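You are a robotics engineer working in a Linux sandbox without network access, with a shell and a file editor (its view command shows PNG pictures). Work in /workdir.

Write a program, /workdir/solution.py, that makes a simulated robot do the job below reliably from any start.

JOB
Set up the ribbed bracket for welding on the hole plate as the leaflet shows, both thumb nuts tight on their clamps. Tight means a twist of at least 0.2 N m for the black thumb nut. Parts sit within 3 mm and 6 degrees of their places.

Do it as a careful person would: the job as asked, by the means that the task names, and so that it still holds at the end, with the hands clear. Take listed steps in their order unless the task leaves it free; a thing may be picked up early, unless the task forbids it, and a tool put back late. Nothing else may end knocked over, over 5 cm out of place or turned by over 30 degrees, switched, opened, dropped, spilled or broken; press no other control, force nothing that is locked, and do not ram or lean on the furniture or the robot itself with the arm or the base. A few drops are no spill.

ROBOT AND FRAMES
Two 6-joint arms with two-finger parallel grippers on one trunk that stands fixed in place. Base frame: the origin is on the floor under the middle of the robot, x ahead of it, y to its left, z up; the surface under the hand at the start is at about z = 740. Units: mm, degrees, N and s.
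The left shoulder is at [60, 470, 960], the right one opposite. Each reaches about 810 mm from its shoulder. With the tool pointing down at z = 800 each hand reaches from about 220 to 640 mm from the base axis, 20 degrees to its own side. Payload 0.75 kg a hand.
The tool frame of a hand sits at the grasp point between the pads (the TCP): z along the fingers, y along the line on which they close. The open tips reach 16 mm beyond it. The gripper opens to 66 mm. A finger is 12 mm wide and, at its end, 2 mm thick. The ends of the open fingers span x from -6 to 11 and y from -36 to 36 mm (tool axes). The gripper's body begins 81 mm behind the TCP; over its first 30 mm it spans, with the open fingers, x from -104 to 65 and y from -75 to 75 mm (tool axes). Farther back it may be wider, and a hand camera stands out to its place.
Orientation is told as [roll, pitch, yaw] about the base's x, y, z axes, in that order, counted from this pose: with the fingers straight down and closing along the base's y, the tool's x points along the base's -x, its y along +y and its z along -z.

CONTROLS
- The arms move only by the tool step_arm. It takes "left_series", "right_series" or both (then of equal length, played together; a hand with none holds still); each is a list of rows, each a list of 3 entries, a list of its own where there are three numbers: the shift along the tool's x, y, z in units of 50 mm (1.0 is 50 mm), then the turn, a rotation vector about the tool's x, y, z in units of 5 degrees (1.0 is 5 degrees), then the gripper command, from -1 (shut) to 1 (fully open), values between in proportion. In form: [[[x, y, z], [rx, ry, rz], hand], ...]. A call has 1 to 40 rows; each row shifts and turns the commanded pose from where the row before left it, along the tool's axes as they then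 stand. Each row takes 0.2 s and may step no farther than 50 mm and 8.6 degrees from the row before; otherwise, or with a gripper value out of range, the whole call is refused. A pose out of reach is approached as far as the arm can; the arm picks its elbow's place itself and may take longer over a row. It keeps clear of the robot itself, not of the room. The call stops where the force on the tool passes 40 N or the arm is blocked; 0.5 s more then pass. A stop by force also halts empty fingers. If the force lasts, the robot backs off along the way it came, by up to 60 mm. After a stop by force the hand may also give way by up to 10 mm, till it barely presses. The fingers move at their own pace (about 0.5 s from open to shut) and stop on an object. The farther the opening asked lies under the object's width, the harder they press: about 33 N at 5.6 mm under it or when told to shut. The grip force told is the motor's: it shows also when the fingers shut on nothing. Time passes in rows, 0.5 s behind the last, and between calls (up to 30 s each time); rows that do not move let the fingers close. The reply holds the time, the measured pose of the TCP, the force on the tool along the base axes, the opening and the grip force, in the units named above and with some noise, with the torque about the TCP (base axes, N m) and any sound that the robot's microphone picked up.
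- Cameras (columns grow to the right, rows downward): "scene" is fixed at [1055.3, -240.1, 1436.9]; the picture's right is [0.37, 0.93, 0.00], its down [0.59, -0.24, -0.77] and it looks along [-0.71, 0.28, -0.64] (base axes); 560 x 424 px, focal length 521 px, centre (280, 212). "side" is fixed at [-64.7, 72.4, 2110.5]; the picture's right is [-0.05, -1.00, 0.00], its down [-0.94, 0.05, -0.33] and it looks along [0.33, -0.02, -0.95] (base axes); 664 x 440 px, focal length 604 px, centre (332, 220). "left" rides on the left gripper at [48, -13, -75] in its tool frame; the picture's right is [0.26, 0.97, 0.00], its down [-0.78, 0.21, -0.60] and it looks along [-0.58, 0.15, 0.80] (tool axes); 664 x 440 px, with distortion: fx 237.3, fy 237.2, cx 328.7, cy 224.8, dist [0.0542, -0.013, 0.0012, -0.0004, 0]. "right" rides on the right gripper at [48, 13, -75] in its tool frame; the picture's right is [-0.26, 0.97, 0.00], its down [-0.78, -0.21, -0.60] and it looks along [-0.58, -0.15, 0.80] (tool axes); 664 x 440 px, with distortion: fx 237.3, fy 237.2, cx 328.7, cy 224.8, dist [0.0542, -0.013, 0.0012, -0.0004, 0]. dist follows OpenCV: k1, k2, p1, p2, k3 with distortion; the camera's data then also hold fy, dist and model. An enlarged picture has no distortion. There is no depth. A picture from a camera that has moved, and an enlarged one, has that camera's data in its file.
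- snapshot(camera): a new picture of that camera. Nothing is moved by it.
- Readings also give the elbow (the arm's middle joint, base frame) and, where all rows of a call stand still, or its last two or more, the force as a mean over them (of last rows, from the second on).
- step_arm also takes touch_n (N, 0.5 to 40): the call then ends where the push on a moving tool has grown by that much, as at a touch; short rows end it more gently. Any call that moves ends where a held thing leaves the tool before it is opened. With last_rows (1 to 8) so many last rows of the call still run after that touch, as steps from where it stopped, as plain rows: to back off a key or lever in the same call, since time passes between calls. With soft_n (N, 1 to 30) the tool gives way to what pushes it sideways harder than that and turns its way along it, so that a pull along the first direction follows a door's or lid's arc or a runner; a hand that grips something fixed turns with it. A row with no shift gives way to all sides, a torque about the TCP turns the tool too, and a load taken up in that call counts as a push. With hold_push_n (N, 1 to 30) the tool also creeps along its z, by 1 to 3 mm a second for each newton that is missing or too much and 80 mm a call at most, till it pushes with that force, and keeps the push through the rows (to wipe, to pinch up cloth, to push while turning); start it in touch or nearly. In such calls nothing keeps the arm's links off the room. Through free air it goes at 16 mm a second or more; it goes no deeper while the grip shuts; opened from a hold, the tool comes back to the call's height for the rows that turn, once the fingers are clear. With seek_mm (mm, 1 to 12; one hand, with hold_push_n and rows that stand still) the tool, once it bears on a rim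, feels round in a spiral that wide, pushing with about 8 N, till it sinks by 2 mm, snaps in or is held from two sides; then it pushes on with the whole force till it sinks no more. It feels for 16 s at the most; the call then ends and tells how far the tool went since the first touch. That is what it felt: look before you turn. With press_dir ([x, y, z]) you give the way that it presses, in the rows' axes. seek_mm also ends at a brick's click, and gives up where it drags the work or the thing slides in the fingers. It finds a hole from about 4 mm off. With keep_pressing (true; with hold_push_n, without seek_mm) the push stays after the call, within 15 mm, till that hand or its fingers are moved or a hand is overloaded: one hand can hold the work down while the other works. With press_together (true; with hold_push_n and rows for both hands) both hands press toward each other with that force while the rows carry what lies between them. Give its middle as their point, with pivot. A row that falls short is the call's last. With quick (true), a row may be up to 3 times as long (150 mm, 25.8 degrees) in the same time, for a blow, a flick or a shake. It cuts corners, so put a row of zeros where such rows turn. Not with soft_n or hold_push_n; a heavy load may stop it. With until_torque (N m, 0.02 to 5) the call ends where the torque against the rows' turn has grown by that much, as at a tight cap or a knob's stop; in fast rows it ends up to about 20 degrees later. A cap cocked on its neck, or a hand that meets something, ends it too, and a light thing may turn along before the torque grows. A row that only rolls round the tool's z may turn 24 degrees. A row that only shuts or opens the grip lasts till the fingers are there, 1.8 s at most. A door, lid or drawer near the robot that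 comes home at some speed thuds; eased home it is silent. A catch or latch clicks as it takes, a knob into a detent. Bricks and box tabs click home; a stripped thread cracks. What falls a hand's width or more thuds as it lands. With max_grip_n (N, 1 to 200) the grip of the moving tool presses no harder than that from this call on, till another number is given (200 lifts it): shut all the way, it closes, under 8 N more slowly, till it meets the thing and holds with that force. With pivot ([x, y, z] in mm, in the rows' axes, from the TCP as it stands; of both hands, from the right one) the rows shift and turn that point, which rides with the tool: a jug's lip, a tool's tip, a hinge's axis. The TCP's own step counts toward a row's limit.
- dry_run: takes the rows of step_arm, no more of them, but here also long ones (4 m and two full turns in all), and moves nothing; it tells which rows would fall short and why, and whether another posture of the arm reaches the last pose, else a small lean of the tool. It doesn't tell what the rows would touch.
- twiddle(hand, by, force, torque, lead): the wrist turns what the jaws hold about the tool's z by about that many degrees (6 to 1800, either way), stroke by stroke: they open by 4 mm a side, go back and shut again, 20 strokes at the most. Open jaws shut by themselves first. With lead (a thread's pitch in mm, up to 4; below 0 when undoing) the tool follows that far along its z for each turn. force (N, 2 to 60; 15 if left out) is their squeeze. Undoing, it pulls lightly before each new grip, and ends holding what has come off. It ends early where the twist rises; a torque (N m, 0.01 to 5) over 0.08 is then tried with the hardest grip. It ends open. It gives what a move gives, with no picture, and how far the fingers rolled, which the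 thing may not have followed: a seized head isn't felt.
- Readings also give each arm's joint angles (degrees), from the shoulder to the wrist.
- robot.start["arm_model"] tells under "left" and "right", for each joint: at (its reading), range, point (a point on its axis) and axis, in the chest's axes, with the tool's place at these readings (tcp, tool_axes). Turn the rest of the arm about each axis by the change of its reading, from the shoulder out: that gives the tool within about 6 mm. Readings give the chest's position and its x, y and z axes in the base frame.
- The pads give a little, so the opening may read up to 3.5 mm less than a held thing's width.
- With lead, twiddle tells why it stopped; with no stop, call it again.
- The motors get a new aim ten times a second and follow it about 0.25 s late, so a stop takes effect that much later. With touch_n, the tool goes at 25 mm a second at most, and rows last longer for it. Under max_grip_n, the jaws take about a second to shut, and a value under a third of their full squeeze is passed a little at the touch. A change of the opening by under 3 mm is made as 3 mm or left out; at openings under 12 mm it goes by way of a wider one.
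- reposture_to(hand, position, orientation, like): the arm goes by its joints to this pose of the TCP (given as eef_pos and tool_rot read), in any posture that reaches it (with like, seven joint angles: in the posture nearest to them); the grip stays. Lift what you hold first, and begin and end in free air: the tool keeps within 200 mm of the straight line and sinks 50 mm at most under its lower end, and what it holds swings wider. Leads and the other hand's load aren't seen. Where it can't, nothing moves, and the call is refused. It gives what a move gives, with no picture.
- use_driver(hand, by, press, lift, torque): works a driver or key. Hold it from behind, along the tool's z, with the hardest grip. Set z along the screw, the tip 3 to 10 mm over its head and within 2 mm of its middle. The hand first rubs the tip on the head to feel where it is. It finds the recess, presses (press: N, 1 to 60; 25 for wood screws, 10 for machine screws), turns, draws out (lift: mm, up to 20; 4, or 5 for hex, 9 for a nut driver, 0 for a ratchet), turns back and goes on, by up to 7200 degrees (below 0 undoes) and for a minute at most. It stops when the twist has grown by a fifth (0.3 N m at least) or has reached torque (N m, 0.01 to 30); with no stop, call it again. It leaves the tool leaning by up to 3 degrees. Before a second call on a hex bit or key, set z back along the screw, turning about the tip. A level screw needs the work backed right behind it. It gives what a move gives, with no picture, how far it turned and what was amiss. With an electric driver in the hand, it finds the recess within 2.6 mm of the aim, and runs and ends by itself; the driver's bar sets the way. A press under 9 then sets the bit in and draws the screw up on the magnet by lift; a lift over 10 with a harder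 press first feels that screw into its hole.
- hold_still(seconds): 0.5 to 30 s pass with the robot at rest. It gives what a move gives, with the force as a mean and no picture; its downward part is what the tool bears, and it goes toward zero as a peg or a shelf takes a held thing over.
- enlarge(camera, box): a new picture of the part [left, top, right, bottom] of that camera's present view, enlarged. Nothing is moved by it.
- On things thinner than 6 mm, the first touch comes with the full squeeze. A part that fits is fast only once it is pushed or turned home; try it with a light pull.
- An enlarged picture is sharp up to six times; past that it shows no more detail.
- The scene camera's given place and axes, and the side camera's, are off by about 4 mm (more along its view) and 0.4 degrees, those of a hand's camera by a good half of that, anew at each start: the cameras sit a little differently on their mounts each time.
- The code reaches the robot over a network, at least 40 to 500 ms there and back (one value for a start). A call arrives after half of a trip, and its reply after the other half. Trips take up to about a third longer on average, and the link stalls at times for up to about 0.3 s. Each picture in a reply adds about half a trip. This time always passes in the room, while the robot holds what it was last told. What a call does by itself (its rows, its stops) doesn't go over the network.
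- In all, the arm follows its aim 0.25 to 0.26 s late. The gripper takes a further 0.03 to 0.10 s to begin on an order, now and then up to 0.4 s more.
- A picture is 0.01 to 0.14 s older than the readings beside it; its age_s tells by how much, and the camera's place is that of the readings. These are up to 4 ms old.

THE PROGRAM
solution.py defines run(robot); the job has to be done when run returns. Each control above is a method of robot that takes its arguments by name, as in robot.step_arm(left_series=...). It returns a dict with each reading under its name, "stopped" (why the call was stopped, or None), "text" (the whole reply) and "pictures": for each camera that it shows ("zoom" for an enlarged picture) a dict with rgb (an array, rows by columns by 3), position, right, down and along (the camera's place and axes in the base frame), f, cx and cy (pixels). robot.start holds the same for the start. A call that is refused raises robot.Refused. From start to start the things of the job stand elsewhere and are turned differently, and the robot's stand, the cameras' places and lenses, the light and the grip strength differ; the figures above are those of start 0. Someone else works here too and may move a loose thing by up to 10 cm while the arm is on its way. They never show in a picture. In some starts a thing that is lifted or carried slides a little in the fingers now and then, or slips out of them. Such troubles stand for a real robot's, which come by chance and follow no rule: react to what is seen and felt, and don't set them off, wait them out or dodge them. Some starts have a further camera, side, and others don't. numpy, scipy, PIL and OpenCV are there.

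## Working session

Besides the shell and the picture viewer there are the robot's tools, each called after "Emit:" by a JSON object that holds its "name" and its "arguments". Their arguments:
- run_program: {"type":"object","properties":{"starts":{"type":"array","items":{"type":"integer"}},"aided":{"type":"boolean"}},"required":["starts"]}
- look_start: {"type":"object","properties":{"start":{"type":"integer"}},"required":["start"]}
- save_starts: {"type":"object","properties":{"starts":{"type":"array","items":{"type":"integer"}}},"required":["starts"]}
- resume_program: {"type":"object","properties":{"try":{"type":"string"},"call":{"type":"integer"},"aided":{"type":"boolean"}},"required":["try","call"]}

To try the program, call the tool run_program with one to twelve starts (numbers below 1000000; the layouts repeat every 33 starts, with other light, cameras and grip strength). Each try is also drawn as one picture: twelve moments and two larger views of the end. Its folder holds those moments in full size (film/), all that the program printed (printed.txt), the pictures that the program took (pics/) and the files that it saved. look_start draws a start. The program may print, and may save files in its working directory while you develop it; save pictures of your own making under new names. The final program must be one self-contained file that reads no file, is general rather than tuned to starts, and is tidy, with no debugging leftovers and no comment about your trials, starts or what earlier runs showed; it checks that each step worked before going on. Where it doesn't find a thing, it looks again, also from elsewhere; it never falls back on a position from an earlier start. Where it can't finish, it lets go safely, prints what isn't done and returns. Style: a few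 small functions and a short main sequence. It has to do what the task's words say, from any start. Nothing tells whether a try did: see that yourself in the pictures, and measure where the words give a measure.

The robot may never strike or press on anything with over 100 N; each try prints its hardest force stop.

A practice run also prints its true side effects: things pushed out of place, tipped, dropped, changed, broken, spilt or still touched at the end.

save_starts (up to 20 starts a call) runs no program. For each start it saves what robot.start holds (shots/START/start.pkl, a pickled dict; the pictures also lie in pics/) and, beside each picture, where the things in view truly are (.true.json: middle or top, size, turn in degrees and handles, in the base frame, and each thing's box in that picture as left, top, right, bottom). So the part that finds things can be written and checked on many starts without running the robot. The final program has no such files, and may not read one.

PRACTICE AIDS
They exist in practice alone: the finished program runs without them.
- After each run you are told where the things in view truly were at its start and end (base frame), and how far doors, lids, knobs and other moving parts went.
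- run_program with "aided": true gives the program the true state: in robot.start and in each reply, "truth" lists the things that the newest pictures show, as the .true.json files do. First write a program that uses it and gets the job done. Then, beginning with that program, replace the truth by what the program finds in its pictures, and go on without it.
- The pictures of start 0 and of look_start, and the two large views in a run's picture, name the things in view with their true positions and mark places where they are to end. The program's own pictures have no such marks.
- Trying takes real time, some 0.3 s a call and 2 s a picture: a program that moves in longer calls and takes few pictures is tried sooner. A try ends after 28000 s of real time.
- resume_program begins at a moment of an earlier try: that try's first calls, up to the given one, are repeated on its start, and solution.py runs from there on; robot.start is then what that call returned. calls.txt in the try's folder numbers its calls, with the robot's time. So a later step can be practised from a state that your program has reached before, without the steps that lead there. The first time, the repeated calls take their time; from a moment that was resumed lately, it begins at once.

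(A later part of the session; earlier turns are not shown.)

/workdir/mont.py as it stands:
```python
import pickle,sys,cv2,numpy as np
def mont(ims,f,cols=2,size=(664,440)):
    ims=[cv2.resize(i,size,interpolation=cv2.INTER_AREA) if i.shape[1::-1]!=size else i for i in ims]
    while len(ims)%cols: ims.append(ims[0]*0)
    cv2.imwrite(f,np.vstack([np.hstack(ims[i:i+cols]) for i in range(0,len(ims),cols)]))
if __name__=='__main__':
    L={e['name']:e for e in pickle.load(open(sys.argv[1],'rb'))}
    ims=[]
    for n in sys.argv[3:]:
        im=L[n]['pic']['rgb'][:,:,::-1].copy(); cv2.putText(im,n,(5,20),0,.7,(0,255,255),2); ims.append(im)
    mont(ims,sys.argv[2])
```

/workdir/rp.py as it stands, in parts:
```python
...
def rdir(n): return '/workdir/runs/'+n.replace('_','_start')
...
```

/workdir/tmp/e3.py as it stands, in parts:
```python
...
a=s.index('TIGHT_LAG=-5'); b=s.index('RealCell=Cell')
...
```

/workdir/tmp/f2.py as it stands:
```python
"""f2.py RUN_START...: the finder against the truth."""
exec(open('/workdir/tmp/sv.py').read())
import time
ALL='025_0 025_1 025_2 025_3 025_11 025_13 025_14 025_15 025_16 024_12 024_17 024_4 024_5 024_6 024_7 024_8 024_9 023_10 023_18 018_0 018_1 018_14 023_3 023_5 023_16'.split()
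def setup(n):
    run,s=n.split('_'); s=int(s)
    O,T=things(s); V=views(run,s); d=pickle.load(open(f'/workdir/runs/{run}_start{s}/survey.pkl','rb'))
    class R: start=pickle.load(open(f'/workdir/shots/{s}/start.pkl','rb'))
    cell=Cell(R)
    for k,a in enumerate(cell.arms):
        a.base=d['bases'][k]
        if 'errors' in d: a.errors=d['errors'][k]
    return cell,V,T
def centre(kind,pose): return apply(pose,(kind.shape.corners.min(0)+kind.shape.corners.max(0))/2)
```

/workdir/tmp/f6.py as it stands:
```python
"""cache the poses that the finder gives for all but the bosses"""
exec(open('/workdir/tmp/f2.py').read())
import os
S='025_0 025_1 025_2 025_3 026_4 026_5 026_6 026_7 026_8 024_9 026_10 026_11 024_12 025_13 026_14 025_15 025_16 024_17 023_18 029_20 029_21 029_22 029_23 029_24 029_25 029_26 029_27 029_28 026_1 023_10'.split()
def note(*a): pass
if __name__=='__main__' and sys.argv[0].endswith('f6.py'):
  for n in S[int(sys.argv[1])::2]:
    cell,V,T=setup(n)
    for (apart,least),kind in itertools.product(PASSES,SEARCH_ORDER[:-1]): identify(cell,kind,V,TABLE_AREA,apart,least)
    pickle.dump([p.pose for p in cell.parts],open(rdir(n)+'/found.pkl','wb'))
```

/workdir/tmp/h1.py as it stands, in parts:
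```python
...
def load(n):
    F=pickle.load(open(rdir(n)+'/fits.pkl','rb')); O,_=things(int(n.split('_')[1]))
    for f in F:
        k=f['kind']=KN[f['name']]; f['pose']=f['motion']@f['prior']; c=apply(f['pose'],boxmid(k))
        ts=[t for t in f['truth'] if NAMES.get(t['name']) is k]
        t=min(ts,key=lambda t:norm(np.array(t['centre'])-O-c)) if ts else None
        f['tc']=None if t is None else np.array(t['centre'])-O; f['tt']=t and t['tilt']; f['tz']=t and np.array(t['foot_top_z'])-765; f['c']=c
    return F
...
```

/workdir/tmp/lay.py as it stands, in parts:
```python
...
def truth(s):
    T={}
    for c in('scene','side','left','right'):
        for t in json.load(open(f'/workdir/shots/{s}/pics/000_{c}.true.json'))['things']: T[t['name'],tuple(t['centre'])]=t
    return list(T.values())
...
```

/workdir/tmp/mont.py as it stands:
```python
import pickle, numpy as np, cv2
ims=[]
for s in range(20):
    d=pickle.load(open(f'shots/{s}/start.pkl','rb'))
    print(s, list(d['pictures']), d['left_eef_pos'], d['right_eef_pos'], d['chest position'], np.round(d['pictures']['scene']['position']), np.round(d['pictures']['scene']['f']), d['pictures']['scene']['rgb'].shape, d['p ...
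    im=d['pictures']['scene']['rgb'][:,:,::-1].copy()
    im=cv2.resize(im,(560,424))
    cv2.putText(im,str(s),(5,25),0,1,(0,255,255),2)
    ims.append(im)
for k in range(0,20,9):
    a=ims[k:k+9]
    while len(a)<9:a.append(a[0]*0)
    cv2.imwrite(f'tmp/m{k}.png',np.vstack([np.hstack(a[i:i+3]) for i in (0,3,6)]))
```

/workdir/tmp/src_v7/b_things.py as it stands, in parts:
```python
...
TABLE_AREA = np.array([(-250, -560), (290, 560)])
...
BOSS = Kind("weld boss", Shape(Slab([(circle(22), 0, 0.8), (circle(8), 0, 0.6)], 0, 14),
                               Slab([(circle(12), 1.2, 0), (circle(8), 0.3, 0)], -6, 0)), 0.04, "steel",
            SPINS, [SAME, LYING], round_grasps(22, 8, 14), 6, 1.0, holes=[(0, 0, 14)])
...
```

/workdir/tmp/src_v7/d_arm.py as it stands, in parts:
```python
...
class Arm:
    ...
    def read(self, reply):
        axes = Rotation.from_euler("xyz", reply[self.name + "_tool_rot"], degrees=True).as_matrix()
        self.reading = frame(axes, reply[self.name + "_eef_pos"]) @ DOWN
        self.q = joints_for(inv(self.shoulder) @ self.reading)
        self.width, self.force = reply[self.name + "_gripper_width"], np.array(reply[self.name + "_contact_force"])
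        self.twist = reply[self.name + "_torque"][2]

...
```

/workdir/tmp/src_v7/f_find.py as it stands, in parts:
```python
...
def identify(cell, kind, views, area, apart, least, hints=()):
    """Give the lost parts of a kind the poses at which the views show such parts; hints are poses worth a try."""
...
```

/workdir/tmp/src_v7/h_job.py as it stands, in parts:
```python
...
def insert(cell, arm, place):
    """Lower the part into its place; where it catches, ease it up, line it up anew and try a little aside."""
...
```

```bash
cd /workdir; export OMP_NUM_THREADS=1; cat > tmp/f7.py <<'E'
"""boss options: true and false, apart and not"""
exec(open('/workdir/tmp/f6.py').read())
for n in [a for a in sys.argv[1:] if '_' in a] or S[int(sys.argv[1])::2]:
    cell,V,T=setup(n); tr=[(c,t) for k,c,_,t in T if k is BOSS]; line=''
    for apart in (True,False):
        for p,pose in zip(cell.parts,pickle.load(open(rdir(n)+'/found.pkl','rb'))): p.pose=pose
        opts=[]
        def note(w,name,*a): opts.append(a)
        identify(cell,BOSS,V,TABLE_AREA,apart,0.2)
        for c,t in tr:
            near=[o for o in opts if norm(o[1]-c)<12]
            b=max(near,key=lambda o:o[0]) if near else None
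            line+=' ---- ' if b is None else f" {b[0]:.2f}{'L' if t else ' '}{'!' if (b[2][2]<.9)!=(t==90) else ' '}"
        f=max([o for o in opts if min(norm(o[1]-c) for c,t in tr)>15],key=lambda o:o[0],default=None)
        line+=' | '+('none' if f is None else f'{f[0]:.2f} {f[1].round().astype(int).tolist()} {f[2][2]:.0f}').ljust(26)+' ||'
    print(n.ljust(7),line,flush=True)
E
time (python3 tmp/f7.py 0 & python3 tmp/f7.py 1; wait)
```

```text
025_0    0.39   0.53   | 0.27 [199, -173, -14] 0    || 0.39   0.53   | 0.21 [-44, 200, -14] 1     ||
025_1    0.54   0.42L  | 0.26 [180, 169, -25] -0    || 0.54   ----  | 0.26 [-176, 96, 1] 1       ||
025_2    0.54   0.55   | 0.32 [209, -95, -14] -0    || 0.53   0.56   | 0.32 [239, -91, -13] 0     ||
025_3    0.44   0.49   | 0.40 [200, 132, -14] -0    || 0.45   0.49   | 0.25 [117, -130, 3] 1      ||
026_5    0.57   0.54   | 0.29 [223, -213, -3] 0     || 0.58   0.54   | 0.28 [208, -210, -11] -0   ||
026_4    0.58   0.59   | 0.30 [167, -224, -12] -0   || 0.58   0.58   | 0.28 [223, 166, -15] -0    ||
026_7    0.55   0.46   | 0.33 [179, -205, -15] -0   || 0.55   0.47   | 0.32 [179, -205, -16] -0   ||
026_6    0.56   0.59   | 0.31 [167, 199, -14] -0    || 0.56   0.59   | 0.30 [166, 210, -18] -0    ||
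024_9    0.53   0.51   | 0.28 [184, -213, -20] -0   || 0.54   0.51   | 0.27 [184, -214, -19] -0   ||
026_8    0.54   ----  | 0.24 [218, 215, -13] -0    || 0.54   0.46   | 0.23 [177, 4, -12] -0      ||
026_11   0.44   0.60   | 0.22 [196, 97, -15] -0     || 0.44   0.60   | 0.28 [-158, -265, -13] 1   ||
026_10   0.61   0.52L  | 0.33 [194, -222, -11] -0   || 0.61   0.52L  | 0.33 [194, -222, -10] -0   ||
025_13   0.51   0.47   | 0.27 [218, -175, -14] -0   || 0.50   0.47   | 0.22 [273, -178, -15] -0   ||
024_12   0.46   0.52   | 0.31 [218, -187, -14] -0   || 0.46   0.53   | 0.31 [218, -187, -14] -0   ||
025_15   0.52   0.50   | 0.25 [171, 213, -22] 0     || 0.52   0.50   | 0.28 [180, -188, -18] -0   ||
024_17   0.59   0.57   | 0.30 [206, -102, -15] 0    || 0.58   0.57   | 0.23 [118, -124, 3] 1      ||
026_14   0.58   0.57   | 0.25 [-270, -356, -47] 0   || 0.57   0.57   | 0.23 [-37, 201, -9] 1      ||
025_16   0.54   0.54   | 0.25 [266, -215, -14] -0   || 0.54   0.54   | 0.31 [126, -107, 5] 1      ||
029_20   0.59   0.53   | 0.29 [197, 45, -12] -0     || 0.59   0.53   | 0.30 [197, 49, -14] -0     ||
023_18   0.53   0.56   | 0.28 [194, -152, -14] 0    || 0.52   0.56   | 0.22 [-41, 198, -16] 1     ||
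029_22   0.54   0.55   | 0.23 [194, 72, -15] -0     || 0.54   0.54   | 0.22 [227, 177, -12] -0    ||
029_21   0.58   0.50   | 0.27 [194, 185, -13] -0    || 0.57   0.50   | 0.29 [194, 185, -13] -0    ||
029_24   0.51   0.46   | 0.27 [179, 167, -15] -0    || 0.51   0.45   | 0.21 [181, 217, -12] -0    ||
029_23   0.57   0.57   | 0.33 [208, -172, -14] -0   || 0.57   0.57   | 0.33 [208, -172, -14] -0   ||
029_26   0.56   0.31L  | 0.27 [179, 156, -20] -0    || 0.56   0.31L  | 0.26 [247, -245, -14] 0    ||
029_25   0.59   0.52   | 0.22 [224, 120, -18] -0    || 0.59   0.52   | 0.29 [251, -207, -4] 0     ||
029_28   0.34L  0.55   | 0.31 [190, -49, -13] -0    || 0.33L  0.55   | 0.31 [189, -48, -11] -0    ||
029_27   0.50   0.52   | 0.25 [192, 203, -21] 0     || 0.50   0.52   | 0.23 [202, 206, 5] -0      ||
023_10   0.60   0.47L  | 0.33 [276, 92, -14] -0     || 0.59   0.48L  | 0.36 [276, 92, -14] -0     ||
026_1    0.47   0.45L  | 0.29 [184, 133, -16] -0    || 0.48   0.45L  | 0.26 [239, -176, -14] -0   ||
real	4m37.634s
user	9m1.054s
sys	0m0.632s
```

```bash
cd /workdir; cat tmp/lay.py; python3 - <<'E'
import sys; sys.path.insert(0,'tmp')
from lay import truth
import numpy as np
for t in truth(28): print(t)
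E
```

```text
import pickle, numpy as np, json,cv2,sys
sys.path.insert(0,'/workdir')
from mont import mont
def rect(p,z,x0,x1,y0,y1,res):
    xs=np.arange(x1,x0,-res); ys=np.arange(y1,y0,-res)
    X,Y=np.meshgrid(xs,ys,indexing='ij')
    P=np.stack([X,Y,np.full_like(X,z)],-1)-p['position']
    u=P@p['right']/(P@p['along'])*p['f']+p['cx']; v=P@p['down']/(P@p['along'])*p['f']+p['cy']
    return cv2.remap(p['rgb'][:,:,::-1].copy(),(u-.5).astype('f4'),(v-.5).astype('f4'),cv2.INTER_CUBIC)
def truth(s):
    T={}
    for c in('scene','side','left','right'):
        for t in json.load(open(f'/workdir/shots/{s}/pics/000_{c}.true.json'))['things']: T[t['name'],tuple(t['centre'])]=t
    return list(T.values())
if __name__=='__main__':
  ims=[]
  for s in range(20):
    d=pickle.load(open(f'shots/{s}/start.pkl','rb')); w=[t for t in truth(s) if 'web' in t['name']][0]['centre']; X,Y=w[0]+20,w[1]-290
    im=rect(d['pictures']['side'],745,X-320,X+380,Y-500,Y+500,2.)
    cv2.putText(im,f'{s} {X:.0f} {Y:.0f}',(5,15),0,.5,(0,255,255)); cv2.drawMarker(im,(250,190),(0,255,0)); ims.append(im)
  mont(ims,'tmp/a.png',4,(500,350))
{'name': 'copper backing plate', 'centre': [343.0, -194.0, 749.0], 'size': [200.0, 56.0, 4.0], 'yaw': -83.0, 'tilt': 4, 'foot_top_z': [740.0, 758.0], 'box': [182, 72, 327, 169]}
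{'name': 'bracket foot plate', 'centre': [475.0, -290.0, 752.0], 'size': [200.0, 56.0, 5.0], 'yaw': -90.0, 'tilt': 0, 'foot_top_z': [750.0, 755.0], 'box': [176, 190, 294, 227]}
{'name': 'bracket top plate', 'centre': [623.0, -324.0, 753.0], 'size': [150.0, 56.0, 6.0], 'yaw': -87.0, 'tilt': 0, 'foot_top_z': [750.0, 756.0], 'box': [246, 260, 290, 289]}
{'name': 'bracket web', 'centre': [470.0, 310.0, 775.0], 'size': [124.0, 4.0, 59.0], 'yaw': -90.0, 'tilt': 0, 'foot_top_z': [745.0, 804.0], 'box': [588, 119, 676, 148]}
{'name': 'bracket rib', 'centre': [548.0, 376.0, 770.0], 'size': [54.0, 4.0, 50.0], 'yaw': 0.0, 'tilt': 0, 'foot_top_z': [745.0, 795.0]}
{'name': 'bracket rib', 'centre': [548.0, 332.0, 770.0], 'size': [54.0, 4.0, 50.0], 'yaw': 0.0, 'tilt': 0, 'foot_top_z': [745.0, 795.0], 'box': [642, 155, 658, 162]}
{'name': 'bracket rib', 'centre': [548.0, 288.0, 770.0], 'size': [54.0, 4.0, 50.0], 'yaw': 0.0, 'tilt': 0, 'foot_top_z': [745.0, 795.0], 'box': [605, 162, 623, 171]}
{'name': 'bracket rib', 'centre': [548.0, 244.0, 770.0], 'size': [54.0, 4.0, 50.0], 'yaw': 0.0, 'tilt': 0, 'foot_top_z': [745.0, 795.0]}
{'name': 'locating pin', 'centre': [403.0, 385.0, 766.0], 'size': [16.0, 16.0, 52.0], 'yaw': 100.0, 'tilt': 0, 'foot_top_z': [740.0, 792.0]}
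{'name': 'weld boss', 'centre': [507.0, 189.0, 751.0], 'size': [22.0, 22.0, 20.0], 'yaw': -3.0, 'tilt': 90, 'foot_top_z': [736.0, 766.0]}
{'name': 'strap clamp', 'centre': [324.0, 134.0, 751.0], 'size': [55.0, 24.0, 21.0], 'yaw': 179.0, 'tilt': 1, 'foot_top_z': [740.0, 763.0], 'box': [499, -4, 540, 64]}
{'name': 'locating pin', 'centre': [663.0, 410.0, 766.0], 'size': [16.0, 16.0, 52.0], 'yaw': 75.0, 'tilt': 0, 'foot_top_z': [740.0, 792.0]}
{'name': 'weld boss', 'centre': [418.0, 180.0, 750.0], 'size': [22.0, 22.0, 20.0], 'yaw': 156.0, 'tilt': 0, 'foot_top_z': [740.0, 760.0], 'box': [528, 99, 556, 120]}
{'name': 'strap clamp', 'centre': [603.0, 154.0, 747.0], 'size': [55.0, 24.0, 21.0], 'yaw': 132.0, 'tilt': 11, 'foot_top_z': [731.0, 763.0]}
{'name': 'black thumb nut', 'centre': [341.0, -20.0, 748.0], 'size': [27.0, 27.0, 16.0], 'yaw': 23.0, 'tilt': 0, 'foot_top_z': [740.0, 756.0], 'box': [367, 77, 391, 102]}
{'name': 'black thumb nut', 'centre': [561.0, -188.0, 748.0], 'size': [27.0, 27.0, 16.0], 'yaw': 162.0, 'tilt': 0, 'foot_top_z': [740.0, 756.0], 'box': [298, 235, 313, 249]}
```

```bash
cd /workdir; python3 - <<'E'
import cv2,numpy as np
from mont import mont
ims=[cv2.imread(f'shots/{s}/pics/000_side.png') for s in (20,22,23,25,28,1,14,32,8)]
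mont([i for i in ims if i is not None],'tmp/a.png',3)
E
```

```text
(no output)
```

View /workdir/tmp/a.png

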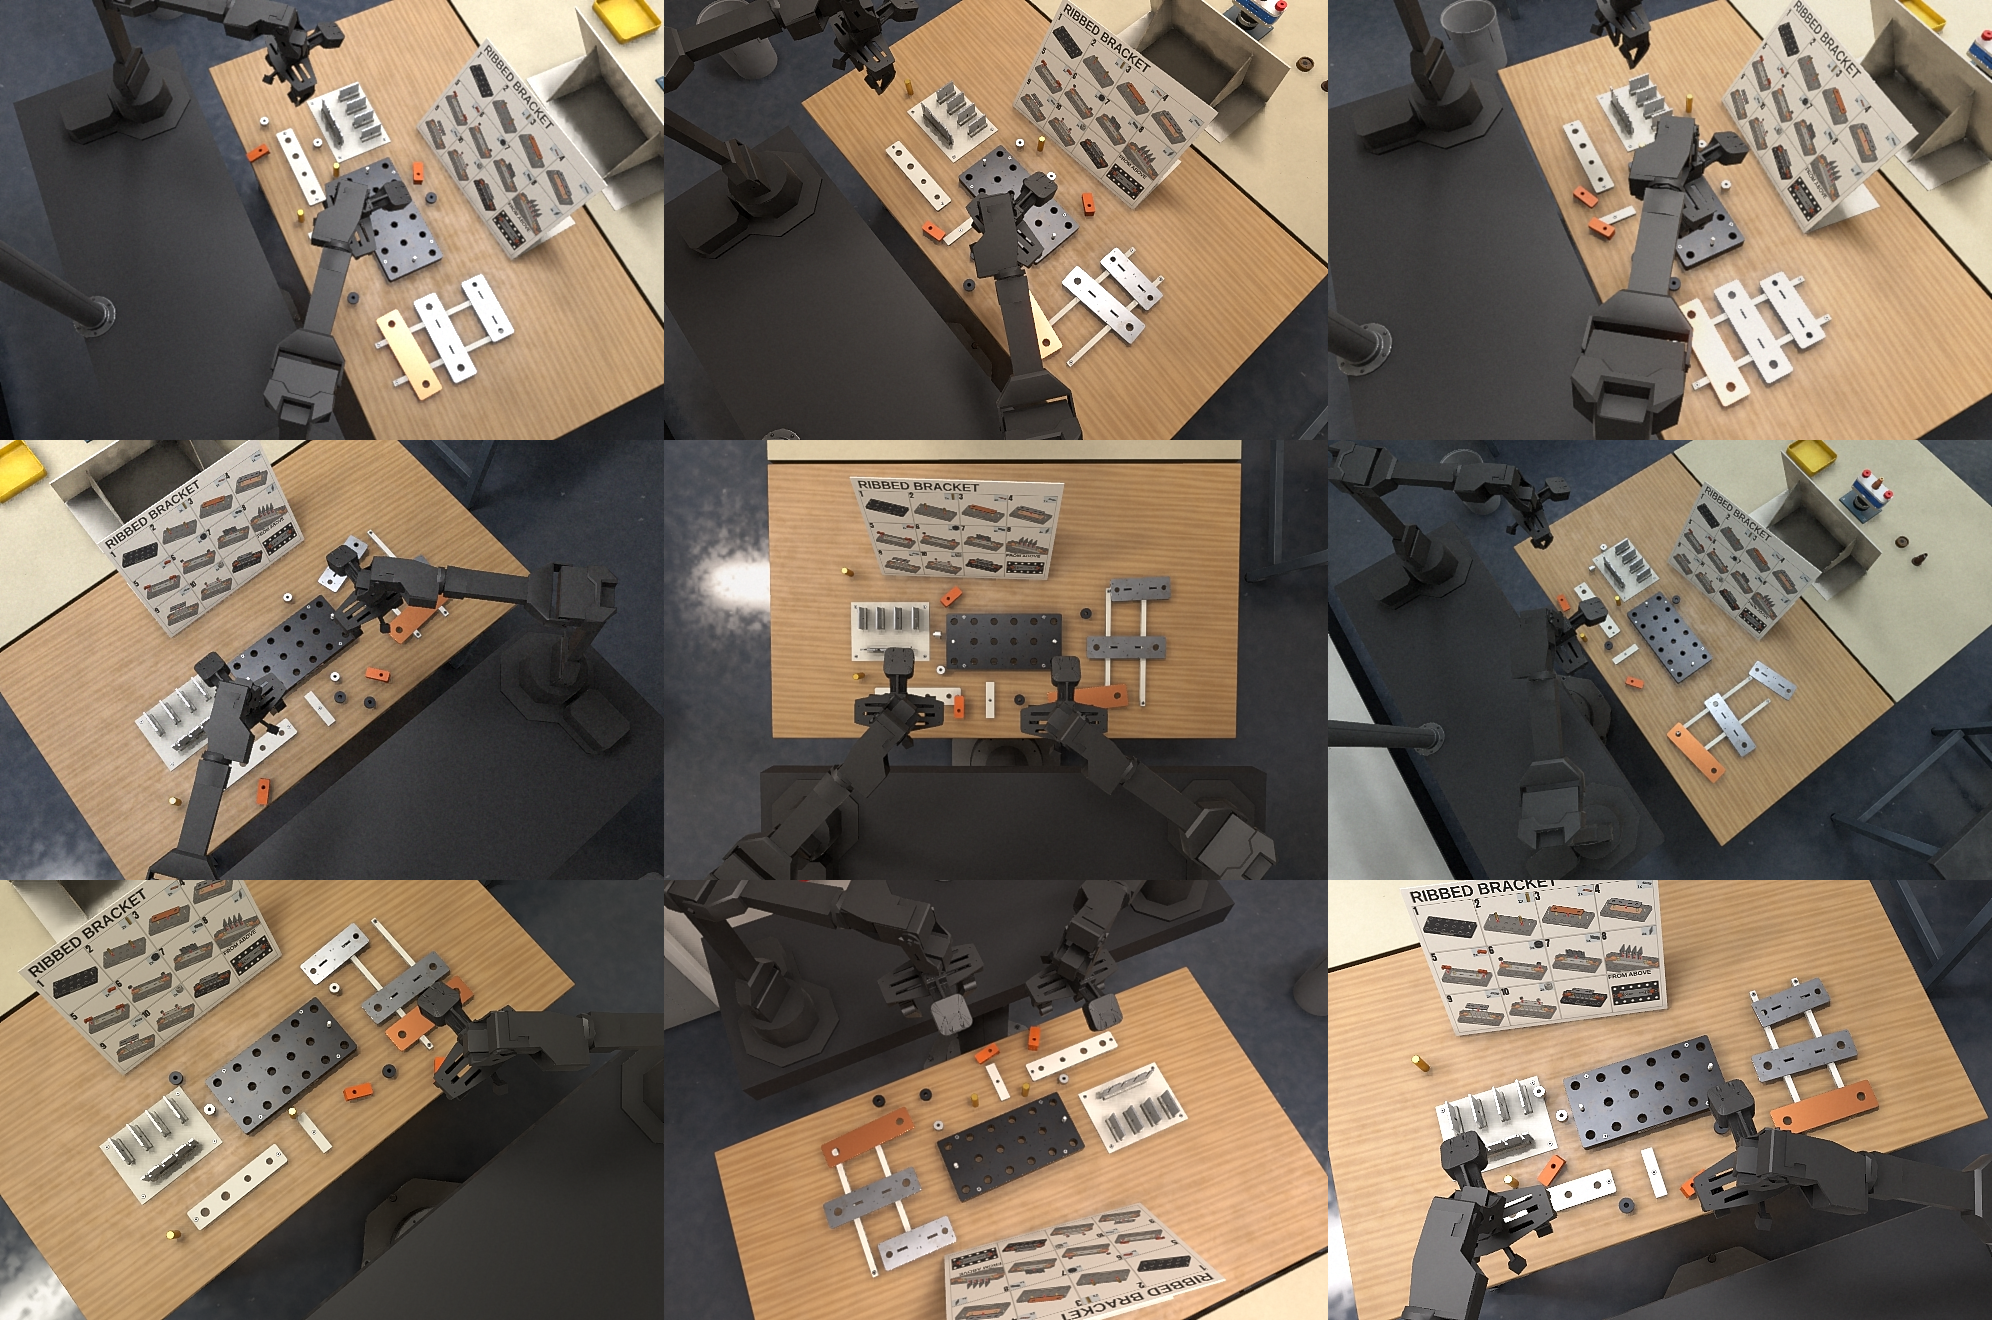

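```bash
cd /workdir; for f in runs/029_start*/log.txt; do tail -1 $f; done; cat src/a_geometry.py
```

```text
[704 t1309 cpu129] end
[639 t1273 cpu116] end
[828 t1577 cpu128] end
[774 t1653 cpu126] end
[631 t1320 cpu122] end
[769 t1362 cpu118] end
[887 t1781 cpu216] end
[708 t1370 cpu112] end
[373 t970 cpu900] end
"""Sets up the ribbed bracket on the hole plate, as the leaflet shows.

Things are found by laying edge models of them on camera pictures. All poses are 4 x 4 matrices in the station's
frame: origin in the middle of the hole plate's top, x away from the robot, y along the plate, z up; mm and degrees.
"""
import copy
import itertools
from contextlib import suppress

import cv2
import numpy as np
from numpy.linalg import inv, norm
from scipy.spatial import ConvexHull, cKDTree
from scipy.spatial.transform import Rotation

# ---------------------------------------------------------------- poses

UP = np.array([0.0, 0.0, 1.0])
SAME = np.eye(4)


def rot(vector):
    return Rotation.from_rotvec(np.radians(vector)).as_matrix()


def rotvec(matrix):
    return np.degrees(Rotation.from_matrix(matrix).as_rotvec())


def frame(axes=np.eye(3), origin=(0, 0, 0)):
    pose = np.eye(4)
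    pose[:3, :3], pose[:3, 3] = axes, origin
    return pose


def shift(*offset):
    return frame(origin=offset)


def turn(axis, degrees):
    """A turn about axis 0, 1 or 2; an array of angles gives an array of turns."""
    radians, i, j = np.radians(degrees), (axis + 1) % 3, (axis + 2) % 3
    pose = np.tile(SAME, (*np.shape(radians), 1, 1))
    pose[..., i, i] = pose[..., j, j] = np.cos(radians)
    pose[..., j, i], pose[..., i, j] = np.sin(radians), -np.sin(radians)
    return pose


def apply(pose, points):
    """The points moved by a pose, or by each of an array of poses."""
    origin = pose[..., None, :3, 3] if pose.ndim > 2 else pose[:3, 3]
    return np.asarray(points, float) @ np.swapaxes(pose[..., :3, :3], -1, -2) + origin


def unit(vectors):
    return vectors / np.maximum(norm(vectors, axis=-1, keepdims=True), 1e-9)


def motion(step, about=np.zeros(3)):
    """The motion of a step (shift, rotation vector) that turns about the given point."""
    return frame(rot(step[3:]), about + step[:3]) @ shift(*-about)


def gap(start, end):
    """The step (shift, rotation vector) that leads from one pose to another."""
    return np.r_[end[:3, 3] - start[:3, 3], rotvec(end[:3, :3] @ start[:3, :3].T)]


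def angle(a, b):
    return np.degrees(np.arccos(np.clip((a * b).sum(-1), -1, 1)))


def ramp(value, start, full):
    """0 up to start, 1 at full, and growing on from there."""
    return np.maximum((value - start) / (full - start), 0)


def doubt(shifts, turns, axes=SAME):
    """A spread: one column for each way in which a pose may be off by one sigma, along and about the given axes."""
    return np.kron(np.eye(2), axes[:3, :3]) * np.r_[np.broadcast_to(shifts, 3), np.broadcast_to(turns, 3)]


# ---------------------------------------------------------------- shapes

def outline(length, width, radius=0.0, x=0.0, y=0.0):
    """A rectangle with rounded corners, anticlockwise."""
    steps = np.linspace(0, 90, 7) if radius else [45]
    return np.array([(x + sx * (length / 2 - radius) + radius * np.cos(np.radians(90 * k + a)),
                      y + sy * (width / 2 - radius) + radius * np.sin(np.radians(90 * k + a)))
                     for k, (sx, sy) in enumerate([(1, 1), (-1, 1), (-1, -1), (1, -1)]) for a in steps])


def circle(diameter, x=0.0, y=0.0):
    a = np.linspace(0, 2 * np.pi, 40, endpoint=False)
    return np.c_[x + diameter / 2 * np.cos(a), y + diameter / 2 * np.sin(a)]


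def side_normals(loop):
    along = unit(np.roll(loop, -1, 0) - loop)
    return np.c_[along[:, 1], -along[:, 0], np.zeros(len(loop))]


def inset(loop, by):
    after = side_normals(loop)[:, :2]
    before = np.roll(after, 1, 0)
    return loop - by * (after + before) / (1 + (after * before).sum(1, keepdims=True))


class Slab:
    """Loops (points, lower chamfer, upper chamfer) extruded from z0 to z1; all but the first are holes."""
    CELL, RIM = 0.2, 8.0

    def __init__(self, loops, z0, z1, place=SAME):
        self.loops = [(p if i == 0 else p[::-1], lo, hi) for i, (p, lo, hi) in enumerate(loops)]
        self.z0, self.z1, self.place = z0, z1, place
        self.low, self.high = np.r_[loops[0][0].min(0), z0], np.r_[loops[0][0].max(0), z1]
        self.fields = [self.field([inset(p, (lo, 0, hi)[k]) for p, lo, hi in self.loops]) for k in range(3)]

    def field(self, loops):
        size = np.ceil((self.high - self.low + 2 * self.RIM)[:2] / self.CELL).astype(int) + 1
        solid = np.zeros(size[::-1], np.uint8)
        corners = [np.round((p - self.low[:2] + self.RIM) / self.CELL * 16).astype(np.int32) for p in loops]
        cv2.fillPoly(solid, corners, 1, shift=4)
        return (cv2.distanceTransform(1 - solid, cv2.DIST_L2, 5) - cv2.distanceTransform(solid, cv2.DIST_L2, 5)) * self.CELL

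    def distance(self, points):
        """Signed distance of points given in the slab's own frame."""
        flat = points[..., :2] - self.low[:2] + self.RIM
        near = np.clip(flat, 0, (np.array(self.fields[0].shape[::-1]) - 1) * self.CELL)
        col, row = np.moveaxis(np.round(near / self.CELL).astype(int), -1, 0)
        lower, middle, upper = (f[row, col] for f in self.fields)
        under, over = self.z0 - points[..., 2], points[..., 2] - self.z1
        return np.maximum.reduce([middle + norm(flat - near, axis=-1), under, over,
                                  (lower + under) * 0.707, (upper + over) * 0.707])

    def hides(self, points, eye):
        """Which of the points it hides from the eye (both in its own frame)."""
        rays = eye - points + 1e-9
        a, b = (self.low - points) / rays, (self.high - points) / rays
        enter, leave = np.minimum(a, b).max(1).clip(0), np.maximum(a, b).min(1).clip(None, 1)
        hidden = enter < leave
        share = enter[hidden, None] + (leave - enter)[hidden, None] * np.linspace(0.12, 0.995, 14) ** 2
        hidden[hidden] = (self.distance(points[hidden, None] + share[..., None] * rays[hidden, None]) < -0.05).any(1)
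        return hidden

    def solid(self):
        """Points that fill it, 2 mm apart at most."""
        axes = [np.linspace(lo + 0.2, hi - 0.2, int((hi - lo) / 2) + 2) for lo, hi in zip(self.low, self.high)]
        points = np.stack(np.meshgrid(*axes), -1).reshape(-1, 3)
        return apply(self.place, points[self.distance(points) < 0.4])

    def edges(self, spacing):
        """Samples of its edges, as rows of: point, tangent, the two faces' normals, 1 for a crease."""
        rows = []
        for loop, lo, hi in self.loops:
            walls = side_normals(loop)
            for z, chamfer, cap in ((self.z0, lo, -UP), (self.z1, hi, UP)):
                caps, bevels = np.tile(cap, (len(loop), 1)), unit(walls + cap)
                rims = [(0, 0, walls, caps)] if not chamfer else [(chamfer, 0, bevels, caps), (0, chamfer, walls, bevels)]
                for inward, back, first, second in rims:
                    rows.append(rim_samples(inset(loop, inward), z - cap[2] * back, first, second, spacing))
            height = self.z1 - hi - self.z0 - lo
            count = max(1, round(height / spacing))
            for z in self.z0 + lo + height * (np.arange(count) + 0.5) / count:
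                before = np.roll(walls, 1, 0)
                rows.append(np.c_[loop, np.full(len(loop), z), np.tile(UP, (len(loop), 1)), walls, before,
                                  (walls * before).sum(1) < 0.85])
        rows = np.vstack(rows)
        axes = [rows[:, k:k + 3] @ self.place[:3, :3].T for k in (3, 6, 9)]
        return np.c_[apply(self.place, rows[:, :3]), *axes, rows[:, 12]]


def rim_samples(loop, z, first, second, spacing):
    sides = np.roll(loop, -1, 0) - loop
    lengths = norm(sides, axis=1)
    ends = np.cumsum(lengths)
    count = max(12, round(ends[-1] / spacing))
    at = (np.arange(count) + 0.37) * ends[-1] / count
    k = np.searchsorted(ends, at)
    points = loop[k] + unit(sides[k]) * (at - ends[k] + lengths[k])[:, None]
    return np.c_[points, np.full(count, z), unit(sides[k]), np.zeros(count), first[k], second[k], np.ones(count)]


class Shape:
    """A rigid body made of slabs."""

    def __init__(self, *slabs, spacing=1.2):
        self.slabs = slabs
        self.edges = np.vstack([slab.edges(spacing) for slab in slabs])
        self.solid = np.vstack([slab.solid() for slab in slabs])
        self.corners = self.edges[ConvexHull(self.edges[:, :3]).vertices, :3]
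        self.middle = self.solid.mean(0)
        self.radius = norm(self.corners - self.middle, axis=1).max()

    def distance(self, points):
        return np.min([slab.distance(apply(inv(slab.place), points)) for slab in self.slabs], axis=0)

    def hides(self, pose, points, eye):
        backs = [inv(pose @ slab.place) for slab in self.slabs]
        return np.any([slab.hides(apply(b, points), apply(b, eye)) for slab, b in zip(self.slabs, backs)], axis=0)


def hull_points(corners, spacing):
    """Points that cover the surface of the corners' convex hull."""
    points = [corners]
    for a, b, c in corners[ConvexHull(corners).simplices]:
        count = int(norm([a - b, b - c, c - a], axis=1).max() / spacing) + 1
        shares = np.array([(i, j) for i in range(count + 1) for j in range(count + 1 - i)]) / count
        points.append(a + shares @ [b - a, c - a])
    points = np.vstack(points)
    return points[np.unique(np.round(points / spacing), axis=0, return_index=True)[1]]
```

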